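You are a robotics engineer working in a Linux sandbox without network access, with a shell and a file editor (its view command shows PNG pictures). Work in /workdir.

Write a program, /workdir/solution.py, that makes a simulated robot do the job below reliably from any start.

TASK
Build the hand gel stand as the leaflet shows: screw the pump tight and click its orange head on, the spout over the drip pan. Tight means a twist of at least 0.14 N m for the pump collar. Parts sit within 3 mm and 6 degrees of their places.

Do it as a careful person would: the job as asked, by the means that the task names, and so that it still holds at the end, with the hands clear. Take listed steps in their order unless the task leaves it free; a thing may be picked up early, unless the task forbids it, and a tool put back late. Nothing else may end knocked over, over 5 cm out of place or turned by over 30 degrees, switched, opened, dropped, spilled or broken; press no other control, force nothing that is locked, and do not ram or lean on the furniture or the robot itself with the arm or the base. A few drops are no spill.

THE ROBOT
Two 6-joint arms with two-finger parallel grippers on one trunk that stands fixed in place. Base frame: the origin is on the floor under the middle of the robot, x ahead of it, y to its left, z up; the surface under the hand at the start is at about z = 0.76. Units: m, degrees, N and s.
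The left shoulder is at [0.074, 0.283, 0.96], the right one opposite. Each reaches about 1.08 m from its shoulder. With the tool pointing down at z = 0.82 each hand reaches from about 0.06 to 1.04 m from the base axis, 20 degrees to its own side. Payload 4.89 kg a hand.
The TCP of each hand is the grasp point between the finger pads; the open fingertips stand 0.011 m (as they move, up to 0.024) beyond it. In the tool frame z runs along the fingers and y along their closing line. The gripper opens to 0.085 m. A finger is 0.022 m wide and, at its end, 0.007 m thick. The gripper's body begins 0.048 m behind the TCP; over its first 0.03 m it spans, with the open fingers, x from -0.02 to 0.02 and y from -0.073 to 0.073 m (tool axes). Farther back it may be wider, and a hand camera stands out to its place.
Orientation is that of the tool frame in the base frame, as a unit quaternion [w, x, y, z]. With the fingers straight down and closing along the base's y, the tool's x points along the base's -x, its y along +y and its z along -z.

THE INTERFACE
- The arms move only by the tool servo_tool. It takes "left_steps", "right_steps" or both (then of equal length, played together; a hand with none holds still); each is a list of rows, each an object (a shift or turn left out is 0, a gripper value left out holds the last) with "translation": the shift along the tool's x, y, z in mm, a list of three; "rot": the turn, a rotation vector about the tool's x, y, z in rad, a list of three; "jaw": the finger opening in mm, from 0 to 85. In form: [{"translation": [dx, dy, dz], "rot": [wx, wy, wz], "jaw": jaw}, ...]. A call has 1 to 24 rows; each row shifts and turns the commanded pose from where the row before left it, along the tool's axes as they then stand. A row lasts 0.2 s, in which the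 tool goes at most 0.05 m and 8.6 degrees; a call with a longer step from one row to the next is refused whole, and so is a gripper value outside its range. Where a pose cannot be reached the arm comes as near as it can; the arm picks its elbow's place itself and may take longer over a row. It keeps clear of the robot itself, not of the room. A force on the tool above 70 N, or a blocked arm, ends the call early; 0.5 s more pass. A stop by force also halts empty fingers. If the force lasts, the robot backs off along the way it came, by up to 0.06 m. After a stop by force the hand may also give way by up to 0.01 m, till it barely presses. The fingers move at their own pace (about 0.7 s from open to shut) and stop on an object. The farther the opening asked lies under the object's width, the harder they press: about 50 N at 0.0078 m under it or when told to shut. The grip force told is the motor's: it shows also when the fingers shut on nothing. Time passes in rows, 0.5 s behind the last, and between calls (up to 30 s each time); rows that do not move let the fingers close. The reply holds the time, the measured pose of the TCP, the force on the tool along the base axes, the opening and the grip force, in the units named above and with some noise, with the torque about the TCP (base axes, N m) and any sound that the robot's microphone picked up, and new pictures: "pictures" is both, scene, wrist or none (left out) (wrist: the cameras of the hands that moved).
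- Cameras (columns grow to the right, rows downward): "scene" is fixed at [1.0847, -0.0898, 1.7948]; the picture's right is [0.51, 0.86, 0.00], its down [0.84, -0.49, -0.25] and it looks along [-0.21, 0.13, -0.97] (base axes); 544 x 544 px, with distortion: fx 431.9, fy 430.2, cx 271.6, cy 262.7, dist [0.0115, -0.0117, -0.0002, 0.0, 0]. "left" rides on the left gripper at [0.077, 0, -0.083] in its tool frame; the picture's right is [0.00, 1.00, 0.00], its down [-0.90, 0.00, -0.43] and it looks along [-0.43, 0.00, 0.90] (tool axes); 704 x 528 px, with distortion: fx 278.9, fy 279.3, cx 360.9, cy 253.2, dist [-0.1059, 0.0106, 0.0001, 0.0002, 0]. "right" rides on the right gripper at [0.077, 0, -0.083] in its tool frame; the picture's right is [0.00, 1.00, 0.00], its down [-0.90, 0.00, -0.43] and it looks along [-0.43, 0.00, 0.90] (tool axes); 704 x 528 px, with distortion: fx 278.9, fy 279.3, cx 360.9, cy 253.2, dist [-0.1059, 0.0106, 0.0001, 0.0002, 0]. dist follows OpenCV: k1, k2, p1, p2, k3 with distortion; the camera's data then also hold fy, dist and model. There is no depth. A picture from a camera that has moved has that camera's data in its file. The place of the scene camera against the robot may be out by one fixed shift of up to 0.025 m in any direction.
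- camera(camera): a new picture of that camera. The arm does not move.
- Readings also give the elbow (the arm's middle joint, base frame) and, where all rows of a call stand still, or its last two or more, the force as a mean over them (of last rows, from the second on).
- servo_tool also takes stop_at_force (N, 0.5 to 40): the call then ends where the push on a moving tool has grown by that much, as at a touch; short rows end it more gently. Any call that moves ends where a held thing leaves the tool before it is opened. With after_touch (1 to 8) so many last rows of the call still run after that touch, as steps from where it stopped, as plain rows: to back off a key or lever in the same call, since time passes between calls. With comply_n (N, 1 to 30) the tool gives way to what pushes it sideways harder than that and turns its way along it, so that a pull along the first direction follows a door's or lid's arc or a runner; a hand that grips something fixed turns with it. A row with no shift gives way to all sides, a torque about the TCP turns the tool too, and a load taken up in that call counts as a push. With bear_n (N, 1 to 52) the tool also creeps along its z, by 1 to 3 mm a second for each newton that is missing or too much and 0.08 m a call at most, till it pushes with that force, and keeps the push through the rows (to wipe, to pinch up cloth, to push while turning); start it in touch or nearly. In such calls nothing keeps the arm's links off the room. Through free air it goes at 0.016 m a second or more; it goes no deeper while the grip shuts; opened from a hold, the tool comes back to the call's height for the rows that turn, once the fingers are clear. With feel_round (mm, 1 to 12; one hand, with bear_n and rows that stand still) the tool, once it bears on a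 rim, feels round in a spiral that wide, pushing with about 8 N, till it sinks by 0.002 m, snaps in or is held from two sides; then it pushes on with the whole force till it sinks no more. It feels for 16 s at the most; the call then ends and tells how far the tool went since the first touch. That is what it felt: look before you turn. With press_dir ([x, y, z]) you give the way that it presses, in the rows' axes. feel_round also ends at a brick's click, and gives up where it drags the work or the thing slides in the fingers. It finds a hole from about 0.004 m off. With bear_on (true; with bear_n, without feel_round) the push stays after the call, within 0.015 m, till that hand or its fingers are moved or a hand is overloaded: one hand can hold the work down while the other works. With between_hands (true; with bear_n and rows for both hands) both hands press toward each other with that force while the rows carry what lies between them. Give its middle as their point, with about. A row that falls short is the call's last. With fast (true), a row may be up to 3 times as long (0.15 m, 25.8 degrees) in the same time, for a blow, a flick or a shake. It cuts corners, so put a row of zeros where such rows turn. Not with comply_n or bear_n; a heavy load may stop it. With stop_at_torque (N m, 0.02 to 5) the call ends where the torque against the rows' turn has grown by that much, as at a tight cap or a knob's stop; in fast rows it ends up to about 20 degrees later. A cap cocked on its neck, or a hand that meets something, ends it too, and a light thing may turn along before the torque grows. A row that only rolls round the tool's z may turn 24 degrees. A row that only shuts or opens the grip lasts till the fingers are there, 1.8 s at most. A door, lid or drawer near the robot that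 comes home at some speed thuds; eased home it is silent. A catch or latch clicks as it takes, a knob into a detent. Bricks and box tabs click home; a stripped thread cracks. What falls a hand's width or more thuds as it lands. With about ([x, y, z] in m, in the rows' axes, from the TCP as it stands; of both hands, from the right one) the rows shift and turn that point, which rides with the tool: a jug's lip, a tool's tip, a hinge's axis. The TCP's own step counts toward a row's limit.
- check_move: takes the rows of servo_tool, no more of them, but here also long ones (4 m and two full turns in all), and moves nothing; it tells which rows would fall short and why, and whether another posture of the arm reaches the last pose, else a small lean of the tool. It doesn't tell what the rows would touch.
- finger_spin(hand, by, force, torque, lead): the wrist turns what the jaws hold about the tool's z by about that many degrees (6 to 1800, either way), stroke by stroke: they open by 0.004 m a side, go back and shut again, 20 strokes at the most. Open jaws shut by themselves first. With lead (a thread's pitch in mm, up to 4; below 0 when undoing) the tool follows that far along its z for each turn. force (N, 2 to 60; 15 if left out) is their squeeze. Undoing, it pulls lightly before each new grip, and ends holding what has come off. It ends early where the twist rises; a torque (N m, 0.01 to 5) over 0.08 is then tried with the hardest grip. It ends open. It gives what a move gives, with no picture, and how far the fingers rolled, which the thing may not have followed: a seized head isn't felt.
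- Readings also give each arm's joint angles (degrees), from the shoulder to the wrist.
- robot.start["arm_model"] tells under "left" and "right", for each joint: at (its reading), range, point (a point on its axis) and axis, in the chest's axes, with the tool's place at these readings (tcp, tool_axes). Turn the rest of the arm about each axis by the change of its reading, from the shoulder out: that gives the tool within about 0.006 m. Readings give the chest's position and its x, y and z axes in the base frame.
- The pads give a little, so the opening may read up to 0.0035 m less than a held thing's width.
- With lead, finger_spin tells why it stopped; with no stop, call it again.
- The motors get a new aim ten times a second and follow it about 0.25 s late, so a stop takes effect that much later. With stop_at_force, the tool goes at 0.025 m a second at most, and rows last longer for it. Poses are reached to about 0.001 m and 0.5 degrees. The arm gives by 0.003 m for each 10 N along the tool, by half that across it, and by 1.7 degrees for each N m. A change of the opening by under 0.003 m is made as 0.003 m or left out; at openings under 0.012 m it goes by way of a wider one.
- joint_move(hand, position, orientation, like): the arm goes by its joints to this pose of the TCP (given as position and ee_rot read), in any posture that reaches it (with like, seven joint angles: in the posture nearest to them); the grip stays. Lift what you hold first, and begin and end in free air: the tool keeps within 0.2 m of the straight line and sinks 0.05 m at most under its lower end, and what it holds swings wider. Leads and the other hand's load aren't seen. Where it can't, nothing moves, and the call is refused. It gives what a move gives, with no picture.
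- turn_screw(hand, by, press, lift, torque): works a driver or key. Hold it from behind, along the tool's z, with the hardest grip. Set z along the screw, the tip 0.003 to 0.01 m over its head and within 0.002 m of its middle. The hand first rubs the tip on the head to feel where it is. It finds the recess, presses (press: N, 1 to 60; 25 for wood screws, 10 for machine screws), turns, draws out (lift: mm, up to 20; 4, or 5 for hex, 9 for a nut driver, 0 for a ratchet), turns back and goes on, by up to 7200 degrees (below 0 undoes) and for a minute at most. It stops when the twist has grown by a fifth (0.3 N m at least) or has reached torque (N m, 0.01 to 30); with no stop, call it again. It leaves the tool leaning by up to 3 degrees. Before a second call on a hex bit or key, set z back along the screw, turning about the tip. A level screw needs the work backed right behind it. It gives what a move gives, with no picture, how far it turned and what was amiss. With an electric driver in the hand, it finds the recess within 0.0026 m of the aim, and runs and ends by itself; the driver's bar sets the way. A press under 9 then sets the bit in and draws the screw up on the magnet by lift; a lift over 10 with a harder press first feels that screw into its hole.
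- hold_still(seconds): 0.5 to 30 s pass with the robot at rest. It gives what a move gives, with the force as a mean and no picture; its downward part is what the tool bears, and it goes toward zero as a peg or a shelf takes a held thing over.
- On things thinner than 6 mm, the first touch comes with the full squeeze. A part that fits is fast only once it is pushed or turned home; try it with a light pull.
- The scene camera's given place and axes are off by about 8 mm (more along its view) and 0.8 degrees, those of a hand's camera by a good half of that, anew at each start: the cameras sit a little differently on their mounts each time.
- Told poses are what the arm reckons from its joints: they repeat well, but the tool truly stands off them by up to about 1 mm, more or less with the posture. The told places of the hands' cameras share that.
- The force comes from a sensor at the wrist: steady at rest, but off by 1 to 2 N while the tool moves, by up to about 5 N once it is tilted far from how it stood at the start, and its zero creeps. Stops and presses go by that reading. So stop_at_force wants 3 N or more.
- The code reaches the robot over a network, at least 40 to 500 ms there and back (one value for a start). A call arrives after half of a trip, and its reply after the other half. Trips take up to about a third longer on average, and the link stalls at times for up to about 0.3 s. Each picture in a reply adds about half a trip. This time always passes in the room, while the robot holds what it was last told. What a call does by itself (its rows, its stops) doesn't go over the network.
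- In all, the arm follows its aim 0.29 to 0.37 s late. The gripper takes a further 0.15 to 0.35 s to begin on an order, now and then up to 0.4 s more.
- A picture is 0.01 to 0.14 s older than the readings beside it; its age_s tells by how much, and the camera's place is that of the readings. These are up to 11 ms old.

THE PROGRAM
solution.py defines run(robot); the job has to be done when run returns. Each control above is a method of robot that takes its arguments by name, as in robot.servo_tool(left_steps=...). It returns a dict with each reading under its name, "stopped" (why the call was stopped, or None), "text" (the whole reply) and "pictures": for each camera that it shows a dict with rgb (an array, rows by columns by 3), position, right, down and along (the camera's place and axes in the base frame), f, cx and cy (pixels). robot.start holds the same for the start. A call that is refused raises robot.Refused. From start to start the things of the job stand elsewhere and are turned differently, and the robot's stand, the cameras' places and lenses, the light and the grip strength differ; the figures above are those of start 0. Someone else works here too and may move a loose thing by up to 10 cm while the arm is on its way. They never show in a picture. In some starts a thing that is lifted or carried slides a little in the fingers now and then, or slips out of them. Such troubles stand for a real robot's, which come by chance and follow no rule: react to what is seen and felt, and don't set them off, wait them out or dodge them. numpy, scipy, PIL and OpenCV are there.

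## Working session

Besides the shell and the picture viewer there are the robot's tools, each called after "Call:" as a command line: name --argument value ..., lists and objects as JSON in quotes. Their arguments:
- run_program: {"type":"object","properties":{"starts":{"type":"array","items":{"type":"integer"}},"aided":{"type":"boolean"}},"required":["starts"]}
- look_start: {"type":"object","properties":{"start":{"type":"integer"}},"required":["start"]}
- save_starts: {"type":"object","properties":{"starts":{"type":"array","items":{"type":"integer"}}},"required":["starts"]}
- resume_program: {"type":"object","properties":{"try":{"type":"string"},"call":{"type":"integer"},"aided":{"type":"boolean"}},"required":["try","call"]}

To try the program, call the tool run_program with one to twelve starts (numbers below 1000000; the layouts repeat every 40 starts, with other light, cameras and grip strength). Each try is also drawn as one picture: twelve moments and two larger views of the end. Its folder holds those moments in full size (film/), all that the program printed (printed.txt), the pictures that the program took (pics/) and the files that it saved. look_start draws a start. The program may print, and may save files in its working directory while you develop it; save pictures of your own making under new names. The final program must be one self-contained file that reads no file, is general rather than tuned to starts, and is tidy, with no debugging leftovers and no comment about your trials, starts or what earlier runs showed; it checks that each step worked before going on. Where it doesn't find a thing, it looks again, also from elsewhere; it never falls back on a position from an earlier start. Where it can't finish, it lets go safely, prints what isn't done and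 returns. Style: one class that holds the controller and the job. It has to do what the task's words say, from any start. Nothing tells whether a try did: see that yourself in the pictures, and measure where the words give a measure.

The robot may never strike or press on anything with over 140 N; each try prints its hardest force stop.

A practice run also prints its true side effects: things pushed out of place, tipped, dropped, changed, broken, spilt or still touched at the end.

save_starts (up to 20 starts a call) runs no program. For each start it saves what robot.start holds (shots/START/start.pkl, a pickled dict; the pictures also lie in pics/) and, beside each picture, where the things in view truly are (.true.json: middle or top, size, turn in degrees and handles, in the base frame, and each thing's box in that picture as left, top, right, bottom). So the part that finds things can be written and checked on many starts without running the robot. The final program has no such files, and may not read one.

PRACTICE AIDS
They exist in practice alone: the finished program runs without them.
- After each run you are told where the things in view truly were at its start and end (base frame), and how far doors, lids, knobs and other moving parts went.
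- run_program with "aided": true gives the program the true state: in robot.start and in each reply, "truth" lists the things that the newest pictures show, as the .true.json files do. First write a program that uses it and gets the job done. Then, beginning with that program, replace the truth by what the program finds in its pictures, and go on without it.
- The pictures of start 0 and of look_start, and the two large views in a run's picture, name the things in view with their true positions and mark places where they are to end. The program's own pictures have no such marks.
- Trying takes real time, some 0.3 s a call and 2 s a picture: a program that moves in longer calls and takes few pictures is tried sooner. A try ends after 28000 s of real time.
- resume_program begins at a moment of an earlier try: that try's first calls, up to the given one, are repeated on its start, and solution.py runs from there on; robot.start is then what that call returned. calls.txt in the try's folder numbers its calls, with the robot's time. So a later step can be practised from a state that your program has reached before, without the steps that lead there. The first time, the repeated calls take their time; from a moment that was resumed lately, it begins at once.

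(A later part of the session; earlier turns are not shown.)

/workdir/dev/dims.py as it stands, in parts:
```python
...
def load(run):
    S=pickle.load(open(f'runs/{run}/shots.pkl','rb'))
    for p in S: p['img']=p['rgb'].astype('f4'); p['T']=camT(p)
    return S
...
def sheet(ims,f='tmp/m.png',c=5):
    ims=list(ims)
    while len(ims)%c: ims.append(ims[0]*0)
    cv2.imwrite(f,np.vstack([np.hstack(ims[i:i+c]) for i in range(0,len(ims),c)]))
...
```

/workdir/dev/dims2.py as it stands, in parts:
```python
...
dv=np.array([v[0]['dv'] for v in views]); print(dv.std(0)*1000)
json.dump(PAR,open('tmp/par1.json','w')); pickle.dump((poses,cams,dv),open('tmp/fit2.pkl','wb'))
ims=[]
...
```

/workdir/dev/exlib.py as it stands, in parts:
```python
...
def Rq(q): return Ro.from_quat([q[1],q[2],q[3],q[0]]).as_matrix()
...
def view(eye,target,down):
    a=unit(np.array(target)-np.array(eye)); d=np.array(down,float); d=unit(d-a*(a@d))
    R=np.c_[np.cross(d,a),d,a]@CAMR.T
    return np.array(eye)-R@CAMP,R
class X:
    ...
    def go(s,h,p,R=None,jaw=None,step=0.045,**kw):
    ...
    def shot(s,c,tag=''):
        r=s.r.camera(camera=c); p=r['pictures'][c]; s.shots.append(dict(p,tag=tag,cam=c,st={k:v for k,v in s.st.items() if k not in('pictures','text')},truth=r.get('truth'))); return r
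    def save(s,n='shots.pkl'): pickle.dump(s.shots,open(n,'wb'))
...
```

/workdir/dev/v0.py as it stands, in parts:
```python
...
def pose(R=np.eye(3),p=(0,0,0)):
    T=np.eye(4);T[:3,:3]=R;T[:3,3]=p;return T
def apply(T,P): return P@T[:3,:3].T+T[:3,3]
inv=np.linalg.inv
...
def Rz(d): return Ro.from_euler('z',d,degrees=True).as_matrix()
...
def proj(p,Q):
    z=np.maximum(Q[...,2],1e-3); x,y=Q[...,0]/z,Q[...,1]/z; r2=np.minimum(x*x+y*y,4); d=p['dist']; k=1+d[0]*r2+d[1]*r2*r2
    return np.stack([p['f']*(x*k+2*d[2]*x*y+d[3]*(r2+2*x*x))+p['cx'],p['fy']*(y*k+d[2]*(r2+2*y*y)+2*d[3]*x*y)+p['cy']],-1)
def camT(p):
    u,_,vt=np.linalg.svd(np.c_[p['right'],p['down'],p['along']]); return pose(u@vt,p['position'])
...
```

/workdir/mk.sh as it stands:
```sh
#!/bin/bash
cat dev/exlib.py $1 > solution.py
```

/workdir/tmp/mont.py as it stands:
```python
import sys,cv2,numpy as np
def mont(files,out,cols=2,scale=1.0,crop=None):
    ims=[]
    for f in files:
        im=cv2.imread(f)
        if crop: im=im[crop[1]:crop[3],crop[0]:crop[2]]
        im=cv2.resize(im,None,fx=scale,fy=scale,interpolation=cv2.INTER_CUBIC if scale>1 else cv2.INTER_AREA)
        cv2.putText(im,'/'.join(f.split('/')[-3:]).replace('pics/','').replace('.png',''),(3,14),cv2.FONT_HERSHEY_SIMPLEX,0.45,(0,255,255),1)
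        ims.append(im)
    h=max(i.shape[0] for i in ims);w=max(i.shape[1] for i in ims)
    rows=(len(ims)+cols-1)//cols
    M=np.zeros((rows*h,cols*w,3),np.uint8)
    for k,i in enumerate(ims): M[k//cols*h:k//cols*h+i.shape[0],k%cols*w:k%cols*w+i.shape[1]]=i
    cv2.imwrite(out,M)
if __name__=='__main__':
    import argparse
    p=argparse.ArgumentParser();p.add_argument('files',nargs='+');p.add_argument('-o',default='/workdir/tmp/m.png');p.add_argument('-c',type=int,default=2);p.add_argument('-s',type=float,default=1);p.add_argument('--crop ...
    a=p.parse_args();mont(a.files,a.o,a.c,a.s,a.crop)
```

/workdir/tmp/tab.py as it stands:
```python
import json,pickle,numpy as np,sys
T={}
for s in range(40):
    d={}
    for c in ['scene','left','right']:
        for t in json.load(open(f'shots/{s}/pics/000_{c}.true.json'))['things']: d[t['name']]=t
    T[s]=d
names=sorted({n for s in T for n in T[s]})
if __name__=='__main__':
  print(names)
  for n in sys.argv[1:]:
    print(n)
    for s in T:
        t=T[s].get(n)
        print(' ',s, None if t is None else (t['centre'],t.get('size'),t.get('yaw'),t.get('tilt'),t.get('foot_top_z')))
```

View /workdir/tmp/m.png

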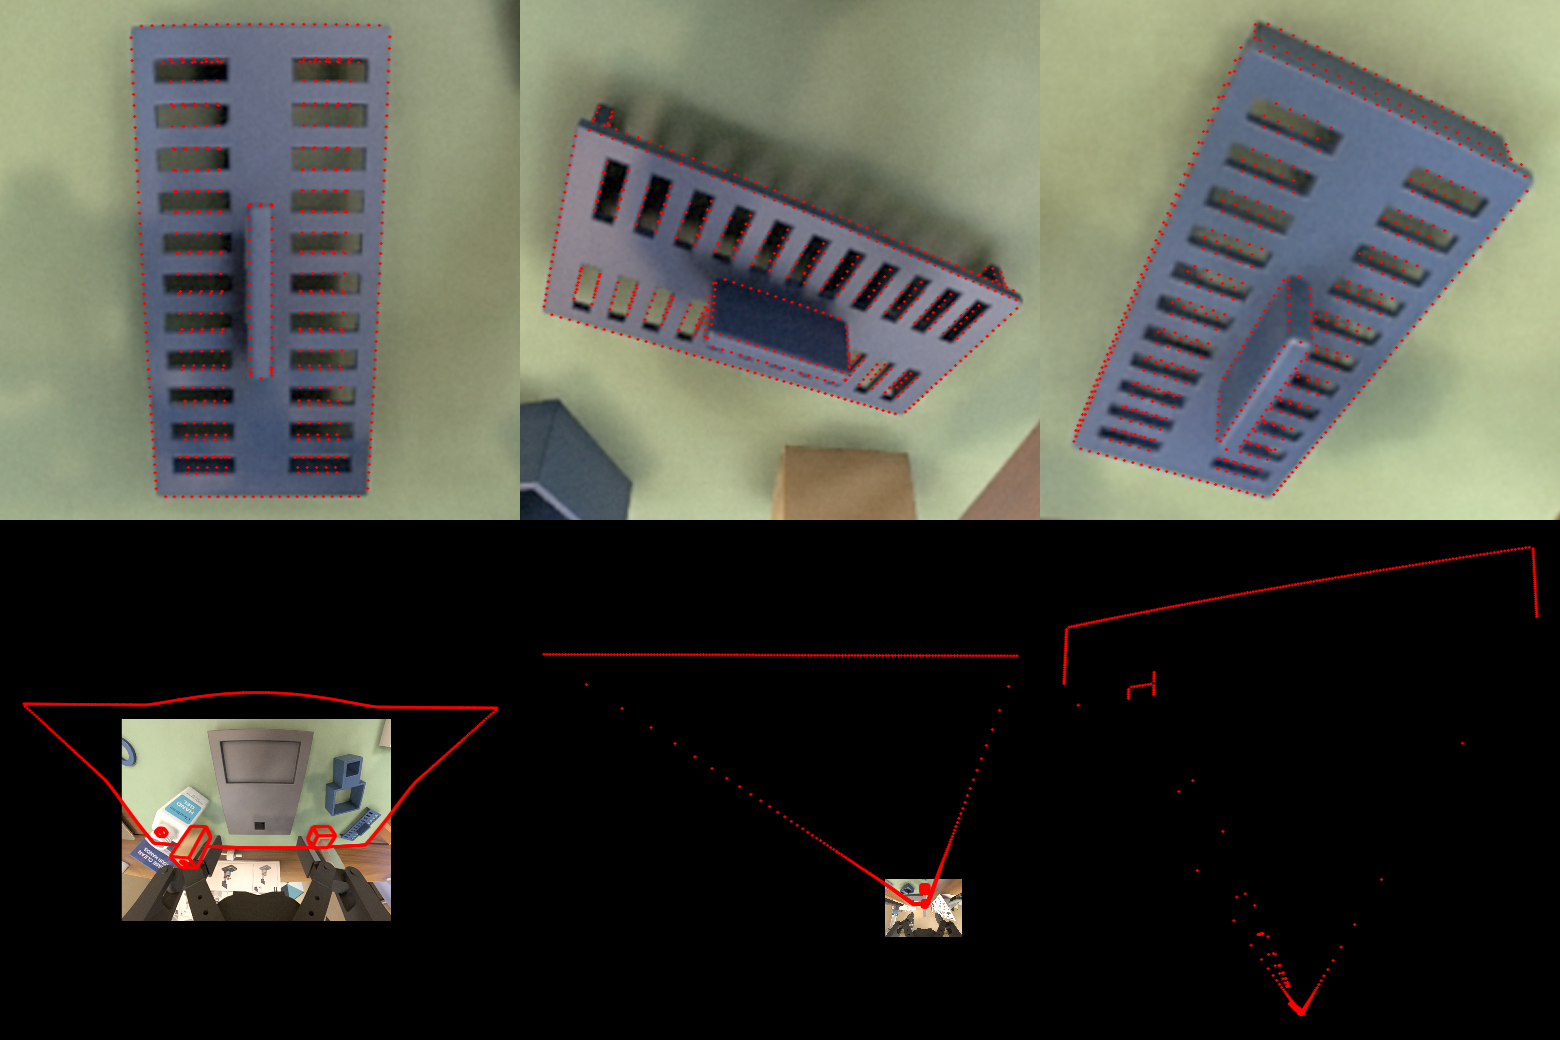

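```bash
cd /workdir
python3 - <<'E'
import sys; sys.path.insert(0,'/workdir/tmp')
from tab import *
seen={}
for s in T:
    p=T[s]['square post']; a=np.radians(p['yaw']-90); R=np.array([[np.cos(a),-np.sin(a)],[np.sin(a),np.cos(a)]]); o=np.array(p['centre'][:2])-R@[-.095,-.15]
    for c in ['scene','left','right']:
        for t in json.load(open(f'/workdir/shots/{s}/pics/000_{c}.true.json'))['things']:
            if t['name'] in('wet wipe pack','kitchen scale','travel wipe sachet'):
                q=R.T@(np.array(t['centre'][:2])-o); seen.setdefault((t['name'],*np.round(q*1000).astype(int).tolist(),(t['yaw']-p['yaw']+90)%180,t['tilt'],*t['foot_top_z']),set()).add(s)
for k,v in sorted(seen.items()): print(k,len(v))
E
cat > dev/e4.py <<'E'
from col import *
DOWN=np.diag([-1,1,-1.])
def run(robot):
    x=X(robot)
    def call(h,rows,tag='',**kw):
        x.st=robot.servo_tool(**{h+'_steps':rows},**kw); s=x.st
        print(tag,s['clock'],s[h+'_position'],s[h+'_ee_rot'],s[h+'_wrist_force'],s[h+'_finger_gap'],s[h+'_finger_force'],s['stopped'])
    x.go('left',(0.65,0.12,1.1),DOWN); x.go('right',(0.55,-0.3,1.15),DOWN)
    for i in range(4): call('left',[{}]*2,'still')
    for i in range(5): call('left',[{'translation':[0.3,0,0]},{},{}],'0.3')
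    for i in range(3): call('left',[{'rot':[0.004,0,0]},{},{}],'rot')
    x.go('left',(0.65,0.12,1.1),DOWN)
    x.go('right',*view((0.62,-0.10,1.17),(0.62,0.12,1.17),(0,0,-1)))
    for yaw in (0,90):
        x.go('left',(0.65,0.12,1.1),Rz(yaw)@DOWN)
        for j in ((85,) if yaw==0 else (85,50,25,0)):
            call('left',[{'jaw':j}]+[{}]*3,'jaw'); x.shot('right',f'{yaw} {j}'); x.shot('left',f'{yaw} {j}')
    for j in (10,8,20,22,21,40): call('left',[{'jaw':j}],f'jaw {j}')
    print(x.st['text'])
    x.save()
E
./mk.sh dev/e4.py
```

```text
('kitchen scale', -30, 480, 90.0, 0, 0.76, 0.778) 10
('travel wipe sachet', 257, -558, 102.0, 180, 0.809, 0.822) 11
('wet wipe pack', -141, -656, 69.0, 0, 0.76, 0.81) 3
('wet wipe pack', -103, -638, 2.0, 0, 0.809, 0.859) 4
('wet wipe pack', -102, -638, 2.0, 0, 0.809, 0.859) 4
('wet wipe pack', 2, -482, 176.0, 0, 0.76, 0.81) 27
('wet wipe pack', 18, -585, 93.0, 175, 0.846, 0.907) 17
('wet wipe pack', 18, -584, 93.0, 174, 0.845, 0.907) 1
('wet wipe pack', 18, -584, 93.0, 175, 0.846, 0.907) 5
('wet wipe pack', 108, -529, 173.0, 4, 0.805, 0.866) 20
('wet wipe pack', 109, -529, 173.0, 4, 0.805, 0.866) 2
('wet wipe pack', 113, -668, 15.0, 1, 0.808, 0.86) 2
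('wet wipe pack', 196, -579, 143.0, 0, 0.76, 0.809) 4
('wet wipe pack', 276, -508, 140.0, 0, 0.76, 0.81) 7
```

Call:
run_program --starts '[16]' --aided true

```text
start 16: the program ran to its end; ended at 46 s after 39 calls; force stops 0; side effects: none; picture: runs/007_start16/film.png
truly, at the start (base frame, m): drip pan middle [0.563, 0.221, 0.781], turned -76.0 degrees; drip grid middle [0.774, 0.229, 0.785], turned -19.0 degrees; square post middle [0.805, 0.13, 0.866], turned -90.0 degrees; bottle cradle middle [0.674, 0.129, 0.786], turned 108.0 degrees; spacer sleeve middle [0.795, 0.337, 0.788], turned 3.0 degrees; empty refill bottle middle [0.714, -0.152, 0.826], turned 134.0 degrees; neck ring middle [0.597, -0.284, 0.781], turned 145.0 degrees; hand gel sign middle [0.844, -0.285, 0.816], turned 18.0 degrees; pump collar middle [0.889, -0.133, 0.777], turned -96.0 degrees; pump head middle [0.507, -0.171, 0.769], turned -83.0 degrees; wet wipe pack middle [0.602, 0.509, 0.836], turned -7.0 degrees; gel stand foot middle [0.693, -0.02, 0.783], turned -90.0 degrees; green parts board middle [0.71, -0.02, 0.808], turned -90.0 degrees; wet wipe pack middle [0.708, 0.462, 0.785], turned -4.0 degrees; wet wipe pack middle [0.692, 0.565, 0.876], turned -87.0 degrees; wet wipe pack middle [0.434, 0.488, 0.785], turned -40.0 degrees
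truly, at the end (base frame, m): drip pan middle [0.563, 0.221, 0.781], turned -76.0 degrees; drip grid middle [0.774, 0.229, 0.785], turned -19.0 degrees; square post middle [0.805, 0.13, 0.866], turned -90.0 degrees; bottle cradle middle [0.674, 0.129, 0.786], turned 108.0 degrees; spacer sleeve middle [0.795, 0.337, 0.788], turned 3.0 degrees; empty refill bottle middle [0.714, -0.152, 0.826], turned 134.0 degrees; neck ring middle [0.597, -0.284, 0.781], turned 145.0 degrees; hand gel sign middle [0.844, -0.285, 0.816], turned 18.0 degrees; pump collar middle [0.889, -0.133, 0.777], turned -96.0 degrees; pump head middle [0.507, -0.171, 0.769], turned -83.0 degrees; gel stand foot middle [0.693, -0.02, 0.783], turned -90.0 degrees; green parts board middle [0.71, -0.02, 0.808], turned -90.0 degrees
 None
rot 17.9 [0.6486, 0.1203, 1.0998] [0.001, 0.0, 1.0, -0.005] [0.2, -0.4, -0.3] 0.0852 0.0 None
go left [0.65 0.12 1.1 ] err [ 0.   0.1 -0.1] 0.49 None [15.1, 21.7, 0.0, 70.1, 91.6, 89.7, 15.2] t 18.8
go right [0.62   0.008  1.1362] err [ -3.8 -13.7   0.5] 5.98 None [5.5, 52.6, 0.0, 64.1, -66.7, 21.5, -97.5] t 22.9
go left [0.65 0.12 1.1 ] err [-0.1  0.   0.3] 0.16 None [15.3, 21.6, 0.0, 70.3, 91.9, 90.1, 15.4] t 23.8
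jaw 25.3 [0.6499, 0.12, 1.1003] [0.0, 0.0, 1.0, 0.001] [-0.2, -0.6, -0.1] 0.0852 0.1 None
go left [0.65 0.12 1.1 ] err [ 0.2 -0.2 -0.2] 0.3 None [15.4, 21.6, 0.0, 70.3, 92.0, 90.2, 105.6] t 28.5
jaw 30.0 [0.6502, 0.1198, 1.0999] [-0.002, 0.708, -0.706, -0.001] [-0.5, -0.4, 0.1] 0.0852 0.0 None
jaw 32.4 [0.6502, 0.1198, 1.0999] [-0.002, 0.708, -0.706, -0.001] [-0.2, -0.4, 0.4] 0.0504 0.1 None
jaw 34.8 [0.6502, 0.1198, 1.0999] [-0.002, 0.708, -0.706, -0.001] [-0.3, -0.3, 0.1] 0.0252 0.0 None
jaw 37.2 [0.6502, 0.1198, 1.0999] [-0.002, 0.708, -0.706, -0.001] [-0.4, -0.6, 0.0] 0.0 27.3 None
jaw 10 38.8 [0.6502, 0.1198, 1.0999] [-0.002, 0.708, -0.706, -0.001] [-0.4, -0.3, 0.2] 0.0101 0.1 None
jaw 8 40.3 [0.6502, 0.1198, 1.0999] [-0.002, 0.708, -0.706, -0.001] [-0.2, -0.7, 0.2] 0.0079 0.1 None
jaw 20 41.6 [0.6502, 0.1198, 1.0999] [-0.002, 0.708, -0.706, -0.001] [-0.4, -0.3, 0.3] 0.0199 0.1 None
jaw 22 43.1 [0.6502, 0.1198, 1.0999] [-0.002, 0.708, -0.706, -0.001] [-0.2, -0.5, -0.2] 0.0233 0.0 None
jaw 21 44.6 [0.6502, 0.1198, 1.0999] [-0.002, 0.708, -0.706, -0.001] [-0.1, -0.5, 0.4] 0.0199 0.0 None
jaw 40 46.1 [0.6502, 0.1198, 1.0999] [-0.002, 0.708, -0.706, -0.001] [-0.1, -0.2, 0.0] 0.0401 0.1 None
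clock: 46.1
left_position: [0.6502, 0.1198, 1.0999]
left_ee_rot: [-0.002, 0.708, -0.706, -0.001]
left_wrist_force: [-0.1, -0.2, 0.0]
left_mean force: [-0.23, -0.41, 0.11]
left_ft_torque: [0.03, 0.0, 0.0]
left_finger_gap: 0.0401
left_finger_force: 0.1
left_joint angles: [15.4, 21.6, 0.0, 70.4, 92.1, 90.2, 105.4]
left_elbow: [0.2088, 0.3722, 1.3551]
right_position: [0.6162, -0.0056, 1.1367]
right_ee_rot: [0.587, -0.369, -0.424, -0.584]
right_wrist_force: [0.7, 0.5, 3.4]
right_mean force: [0.72, 0.37, 3.37]
right_ft_torque: [-0.61, -0.21, 0.11]
right_finger_gap: 0.0852
right_finger_force: 0.0
right_joint angles: [5.5, 52.7, 0.0, 64.1, -66.7, 21.7, -97.6]
right_elbow: [0.396, -0.3811, 1.218]
left joints allow a turn about the tool's z of: [280.0, -70.0]
chest position: [0.0001, -0.0, 0.9601]
chest axes: [[1.0, 0.0, 0.0], [0.0, 1.0, 0.0], [0.0, 0.0, 1.0]]
```

```bash
cd /workdir; head -15 runs/007_start16/printed.txt; cat > tmp/grip.py <<'E'
import sys; sys.path.insert(0,'dev')
from dims import *; from exlib import Rq
cams=pickle.load(open('tmp/fit2.pkl','rb'))[1]
S=load('007_start16'); ims=[]
for p in S:
    if p['cam']!='right': continue
    C=p['T']@cams[16,'right']; Tt=pose(Rq(p['st']['left_ee_rot']),p['st']['left_position'])
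    A,Z=np.meshgrid(np.arange(-0.09,0.13,0.0005),np.arange(-0.2,0.04,0.0005))
    P=np.stack([A,A*0,Z],-1) if p['tag'][0]=='0' else np.stack([A*0,A,Z],-1)
    im=cv2.remap(p['rgb'],proj(p,apply(inv(C)@Tt,P)).astype('f4'),None,cv2.INTER_CUBIC)[...,::-1]; im=(255*(im/255.)**0.55).astype('u1').copy()
    for k in range(-80,130,20): cv2.line(im,((k+90)*2,0),((k+90)*2,600),(255,255,0),1); cv2.putText(im,str(k),((k+90)*2,12),0,0.4,(0,0,255))
    for k in range(-180,40,20): cv2.line(im,(0,(k+200)*2),(800,(k+200)*2),(255,255,0),1); cv2.putText(im,str(k),(0,(k+200)*2),0,0.4,(0,0,255))
    ims.append(im)
L=[p for p in S if p['cam']=='left']
ims+=[cv2.resize((255*(p['rgb'][24:,121:583,::-1]/255.)**.55).astype('u1'),ims[0].shape[1::-1]) for p in L[2:]]
sheet(ims,c=4)
E
python3 tmp/grip.py
```

```text
go left [0.65 0.12 1.1 ] err [ 0.2 -0.2 -0.4] 0.16 None [15.3, 21.6, 0.0, 70.3, 91.9, 90.0, 15.3] t 1.6
go right [ 0.55 -0.3   1.15] err [0.2 0.9 0.2] 0.16 None [-1.6, -0.8, 0.0, 89.7, 89.0, 89.9, -1.6] t 3.1
still 4.2 [0.65, 0.12, 1.0999] [0.0, 0.0, 1.0, 0.0] [-0.3, -0.4, 0.3] 0.0852 0.1 None
still 5.3 [0.65, 0.12, 1.0999] [0.0, 0.0, 1.0, 0.0] [-0.5, -0.1, 0.0] 0.0852 0.0 None
still 6.4 [0.65, 0.12, 1.0999] [0.0, 0.0, 1.0, 0.0] [-0.1, -0.3, 0.2] 0.0852 0.2 None
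still 7.5 [0.65, 0.12, 1.0999] [0.0, 0.0, 1.0, 0.0] [-0.4, -0.4, -0.1] 0.0852 0.1 None
0.3 8.8 [0.65, 0.12, 1.0999] [0.0, 0.0, 1.0, 0.0] [-0.3, -0.7, 0.0] 0.0852 0.2 None
0.3 10.1 [0.65, 0.12, 1.0999] [0.0, 0.0, 1.0, 0.0] [0.0, -0.5, 0.1] 0.0852 0.1 None
0.3 11.4 [0.6493, 0.1207, 1.1] [0.0, 0.0, 1.0, 0.0] [0.0, -0.5, 0.0] 0.0852 0.0 None
0.3 12.7 [0.6486, 0.1201, 1.0998] [0.0, 0.0, 1.0, 0.0] [-0.1, -0.4, 0.1] 0.0852 0.2 None
0.3 14.0 [0.6486, 0.1201, 1.0998] [0.0, 0.0, 1.0, 0.0] [-0.1, -0.4, 0.0] 0.0852 0.0 None
rot 15.3 [0.6486, 0.1201, 1.0998] [0.0, 0.0, 1.0, 0.0] [-0.1, -0.2, 0.3] 0.0852 0.0 None
rot 16.6 [0.6486, 0.1202, 1.0999] [0.001, 0.0, 1.0, -0.005] [0.2, -0.3, -0.2] 0.0852 0.0 None
rot 17.9 [0.6486, 0.1203, 1.0998] [0.001, 0.0, 1.0, -0.005] [0.2, -0.4, -0.3] 0.0852 0.0 None
go left [0.65 0.12 1.1 ] err [ 0.   0.1 -0.1] 0.49 None [15.1, 21.7, 0.0, 70.1, 91.6, 89.7, 15.2] t 18.8
```

View /workdir/tmp/m.png

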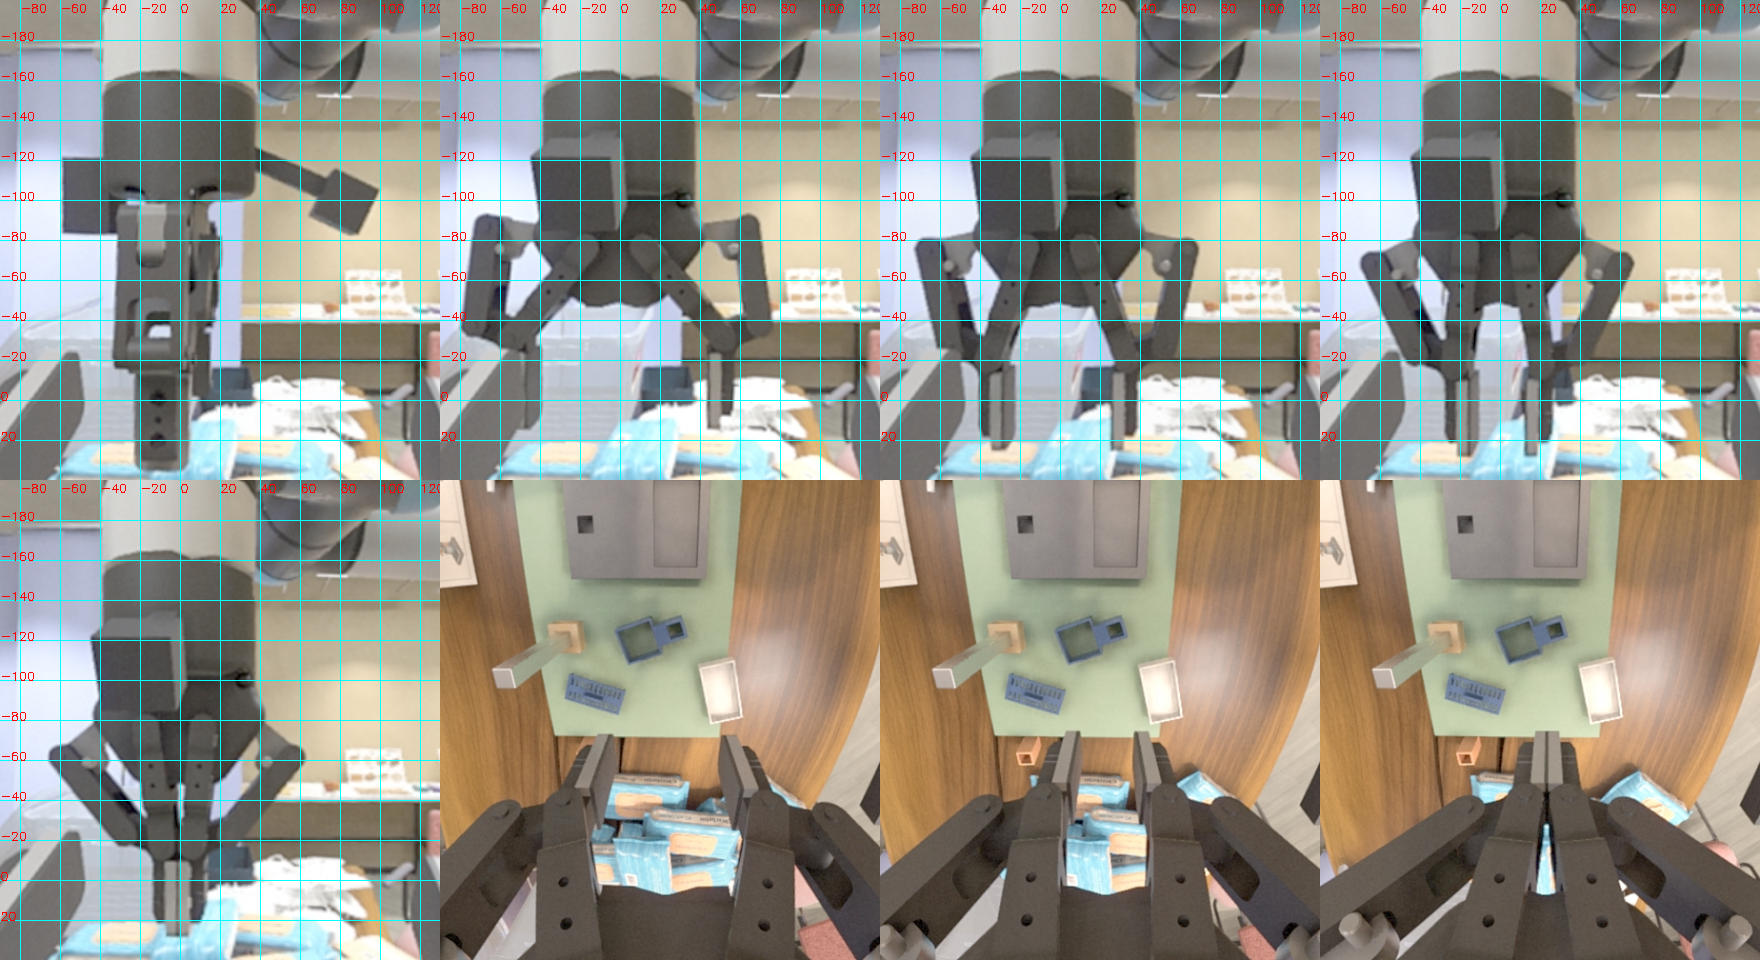

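```bash
cd /workdir
python3 - <<'E'
import sys,pickle; sys.path.insert(0,'/workdir/dev')
from v0 import *; from exlib import Rq
np.set_printoptions(suppress=True,linewidth=150)
a=np.radians(25.5); N=pose(np.c_[[0,1,0],[-np.cos(a),0,-np.sin(a)],[-np.sin(a),0,np.cos(a)]],[0.077,0,-0.083])
def m(p,st,h):
    M=inv(pose(Rq(st[h+'_ee_rot']),st[h+'_position'])@N)@camT(p); return np.r_[M[:3,3]*1000,np.degrees(Ro.from_matrix(M[:3,:3]).as_rotvec())]
for s in (16,7):
  S=pickle.load(open(f'/workdir/runs/006_start{s}/shots.pkl','rb'))
  for h in('left','right'):
    X=np.array([m(p,p['st'],h) for p in S if p['cam']==h]); print(s,h,X.mean(0).round(2),X.std(0).round(2))
X=[];A=[]
for s in range(40):
    d=pickle.load(open(f'/workdir/shots/{s}/start.pkl','rb'))
    for h in('left','right'): X.append(m(d['pictures'][h],d,h)); A.append(np.r_[d['arm_model'][h]['point'][0][0],abs(d['arm_model'][h]['point'][0][1]),d['pictures'][h]['cx'],d['pictures'][h]['dist'][0]])
X=np.array(X); print(X.mean(0).round(2),X.std(0).round(2),np.std(A,0))
E
python3 tmp/mont.py shots/{1,2,5,9,12,13,15,19,22,24,27,31,33,34,38,39}/pics/000_left.png -c 4 -s 0.6 --crop 0 0 704 400 -o tmp/m1.png
```

```text
16 left [ 0.02 -0.18  0.23  0.01  0.    0.01] [0.22 0.19 0.23 0.08 0.07 0.06]
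16 right [-0.07 -0.03  0.12  0.02  0.   -0.  ] [0.3  0.31 0.31 0.07 0.06 0.08]
7 left [ 0.02 -0.19  0.24  0.01  0.04 -0.02] [0.22 0.25 0.24 0.07 0.08 0.06]
7 right [-0.01 -0.01  0.25 -0.    0.06 -0.02] [0.36 0.26 0.26 0.08 0.06 0.06]
[ 0.02 -0.01  0.35  0.01  0.01 -0.  ] [0.27 0.31 0.22 0.06 0.05 0.06] [0. 0. 0. 0.]
```

View /workdir/tmp/m1.png

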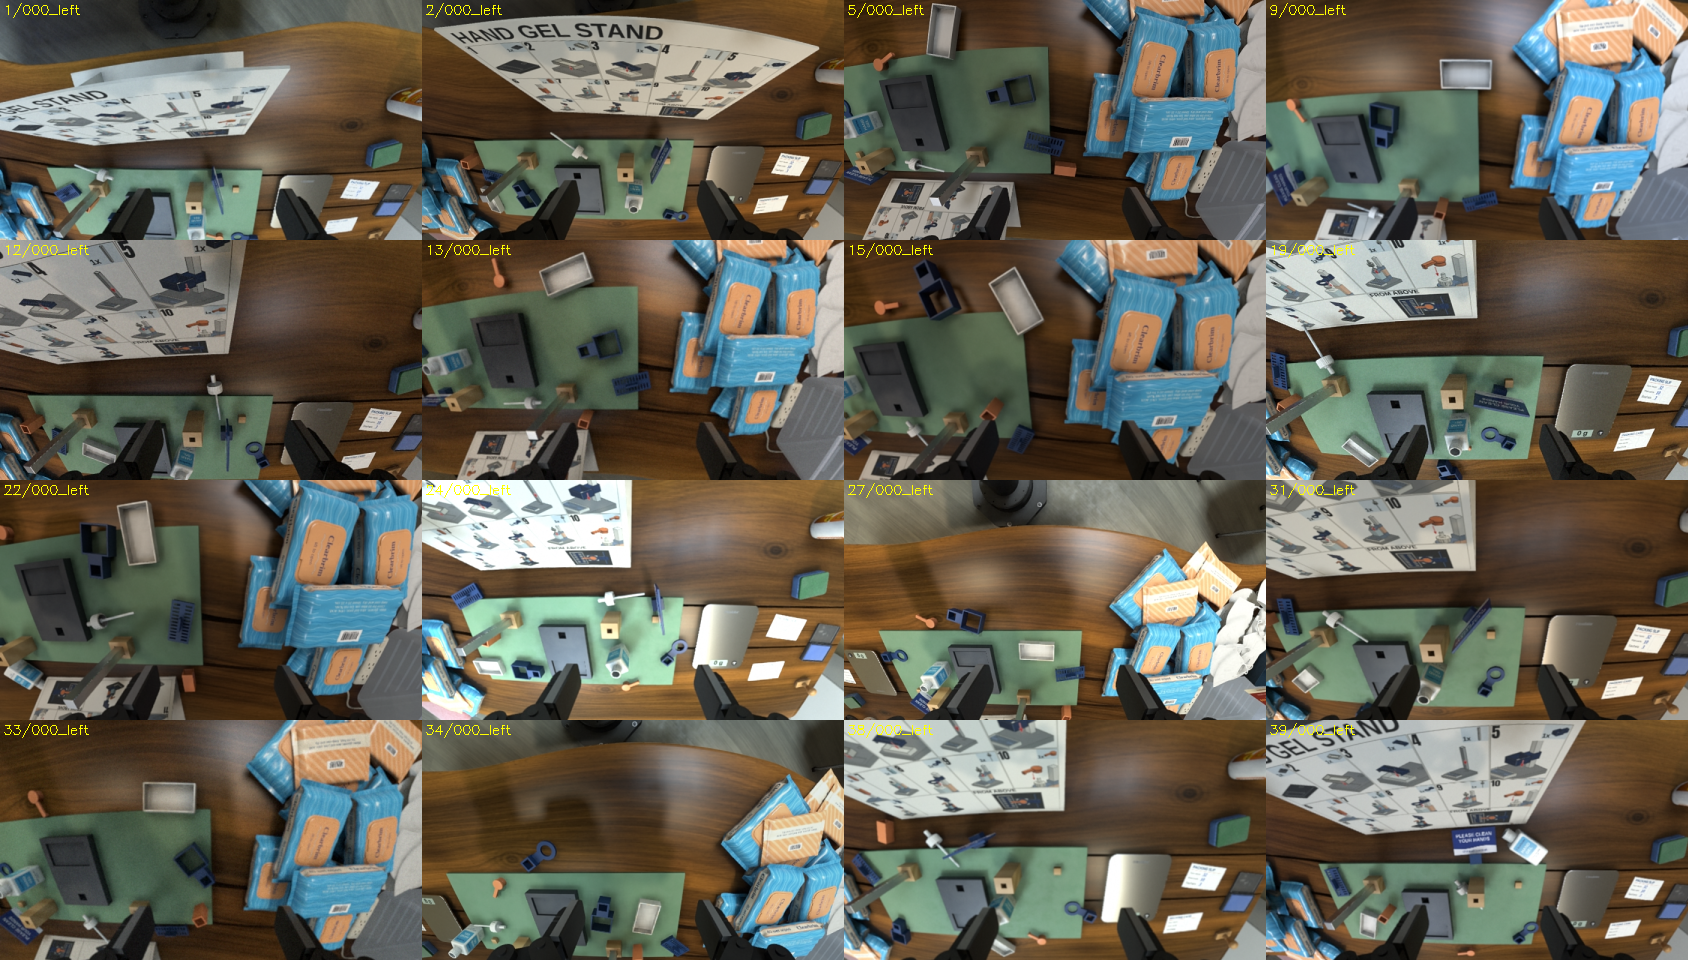

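```bash
cd /workdir; ls; ls dev tmp runs
```

```text
dev
mk.sh
pics
runs
shots
solution.py
start0
tmp
dev:
__pycache__
col.py
dims.py
dims2.py
e1.py
e2.py
e3.py
e4.py
exlib.py
kin.py
v0.py

runs:
003_start3
004_start3
005_start36
006_start16
006_start7
007_start16

tmp:
crops.py
fit0.pkl
fit1.pkl
fit2.pkl
grip.py
leaf.png
leaf.py
m.png
m1.png
m2.png
mont.py
ortho.py
par1.json
tab.py
tab2.py
```

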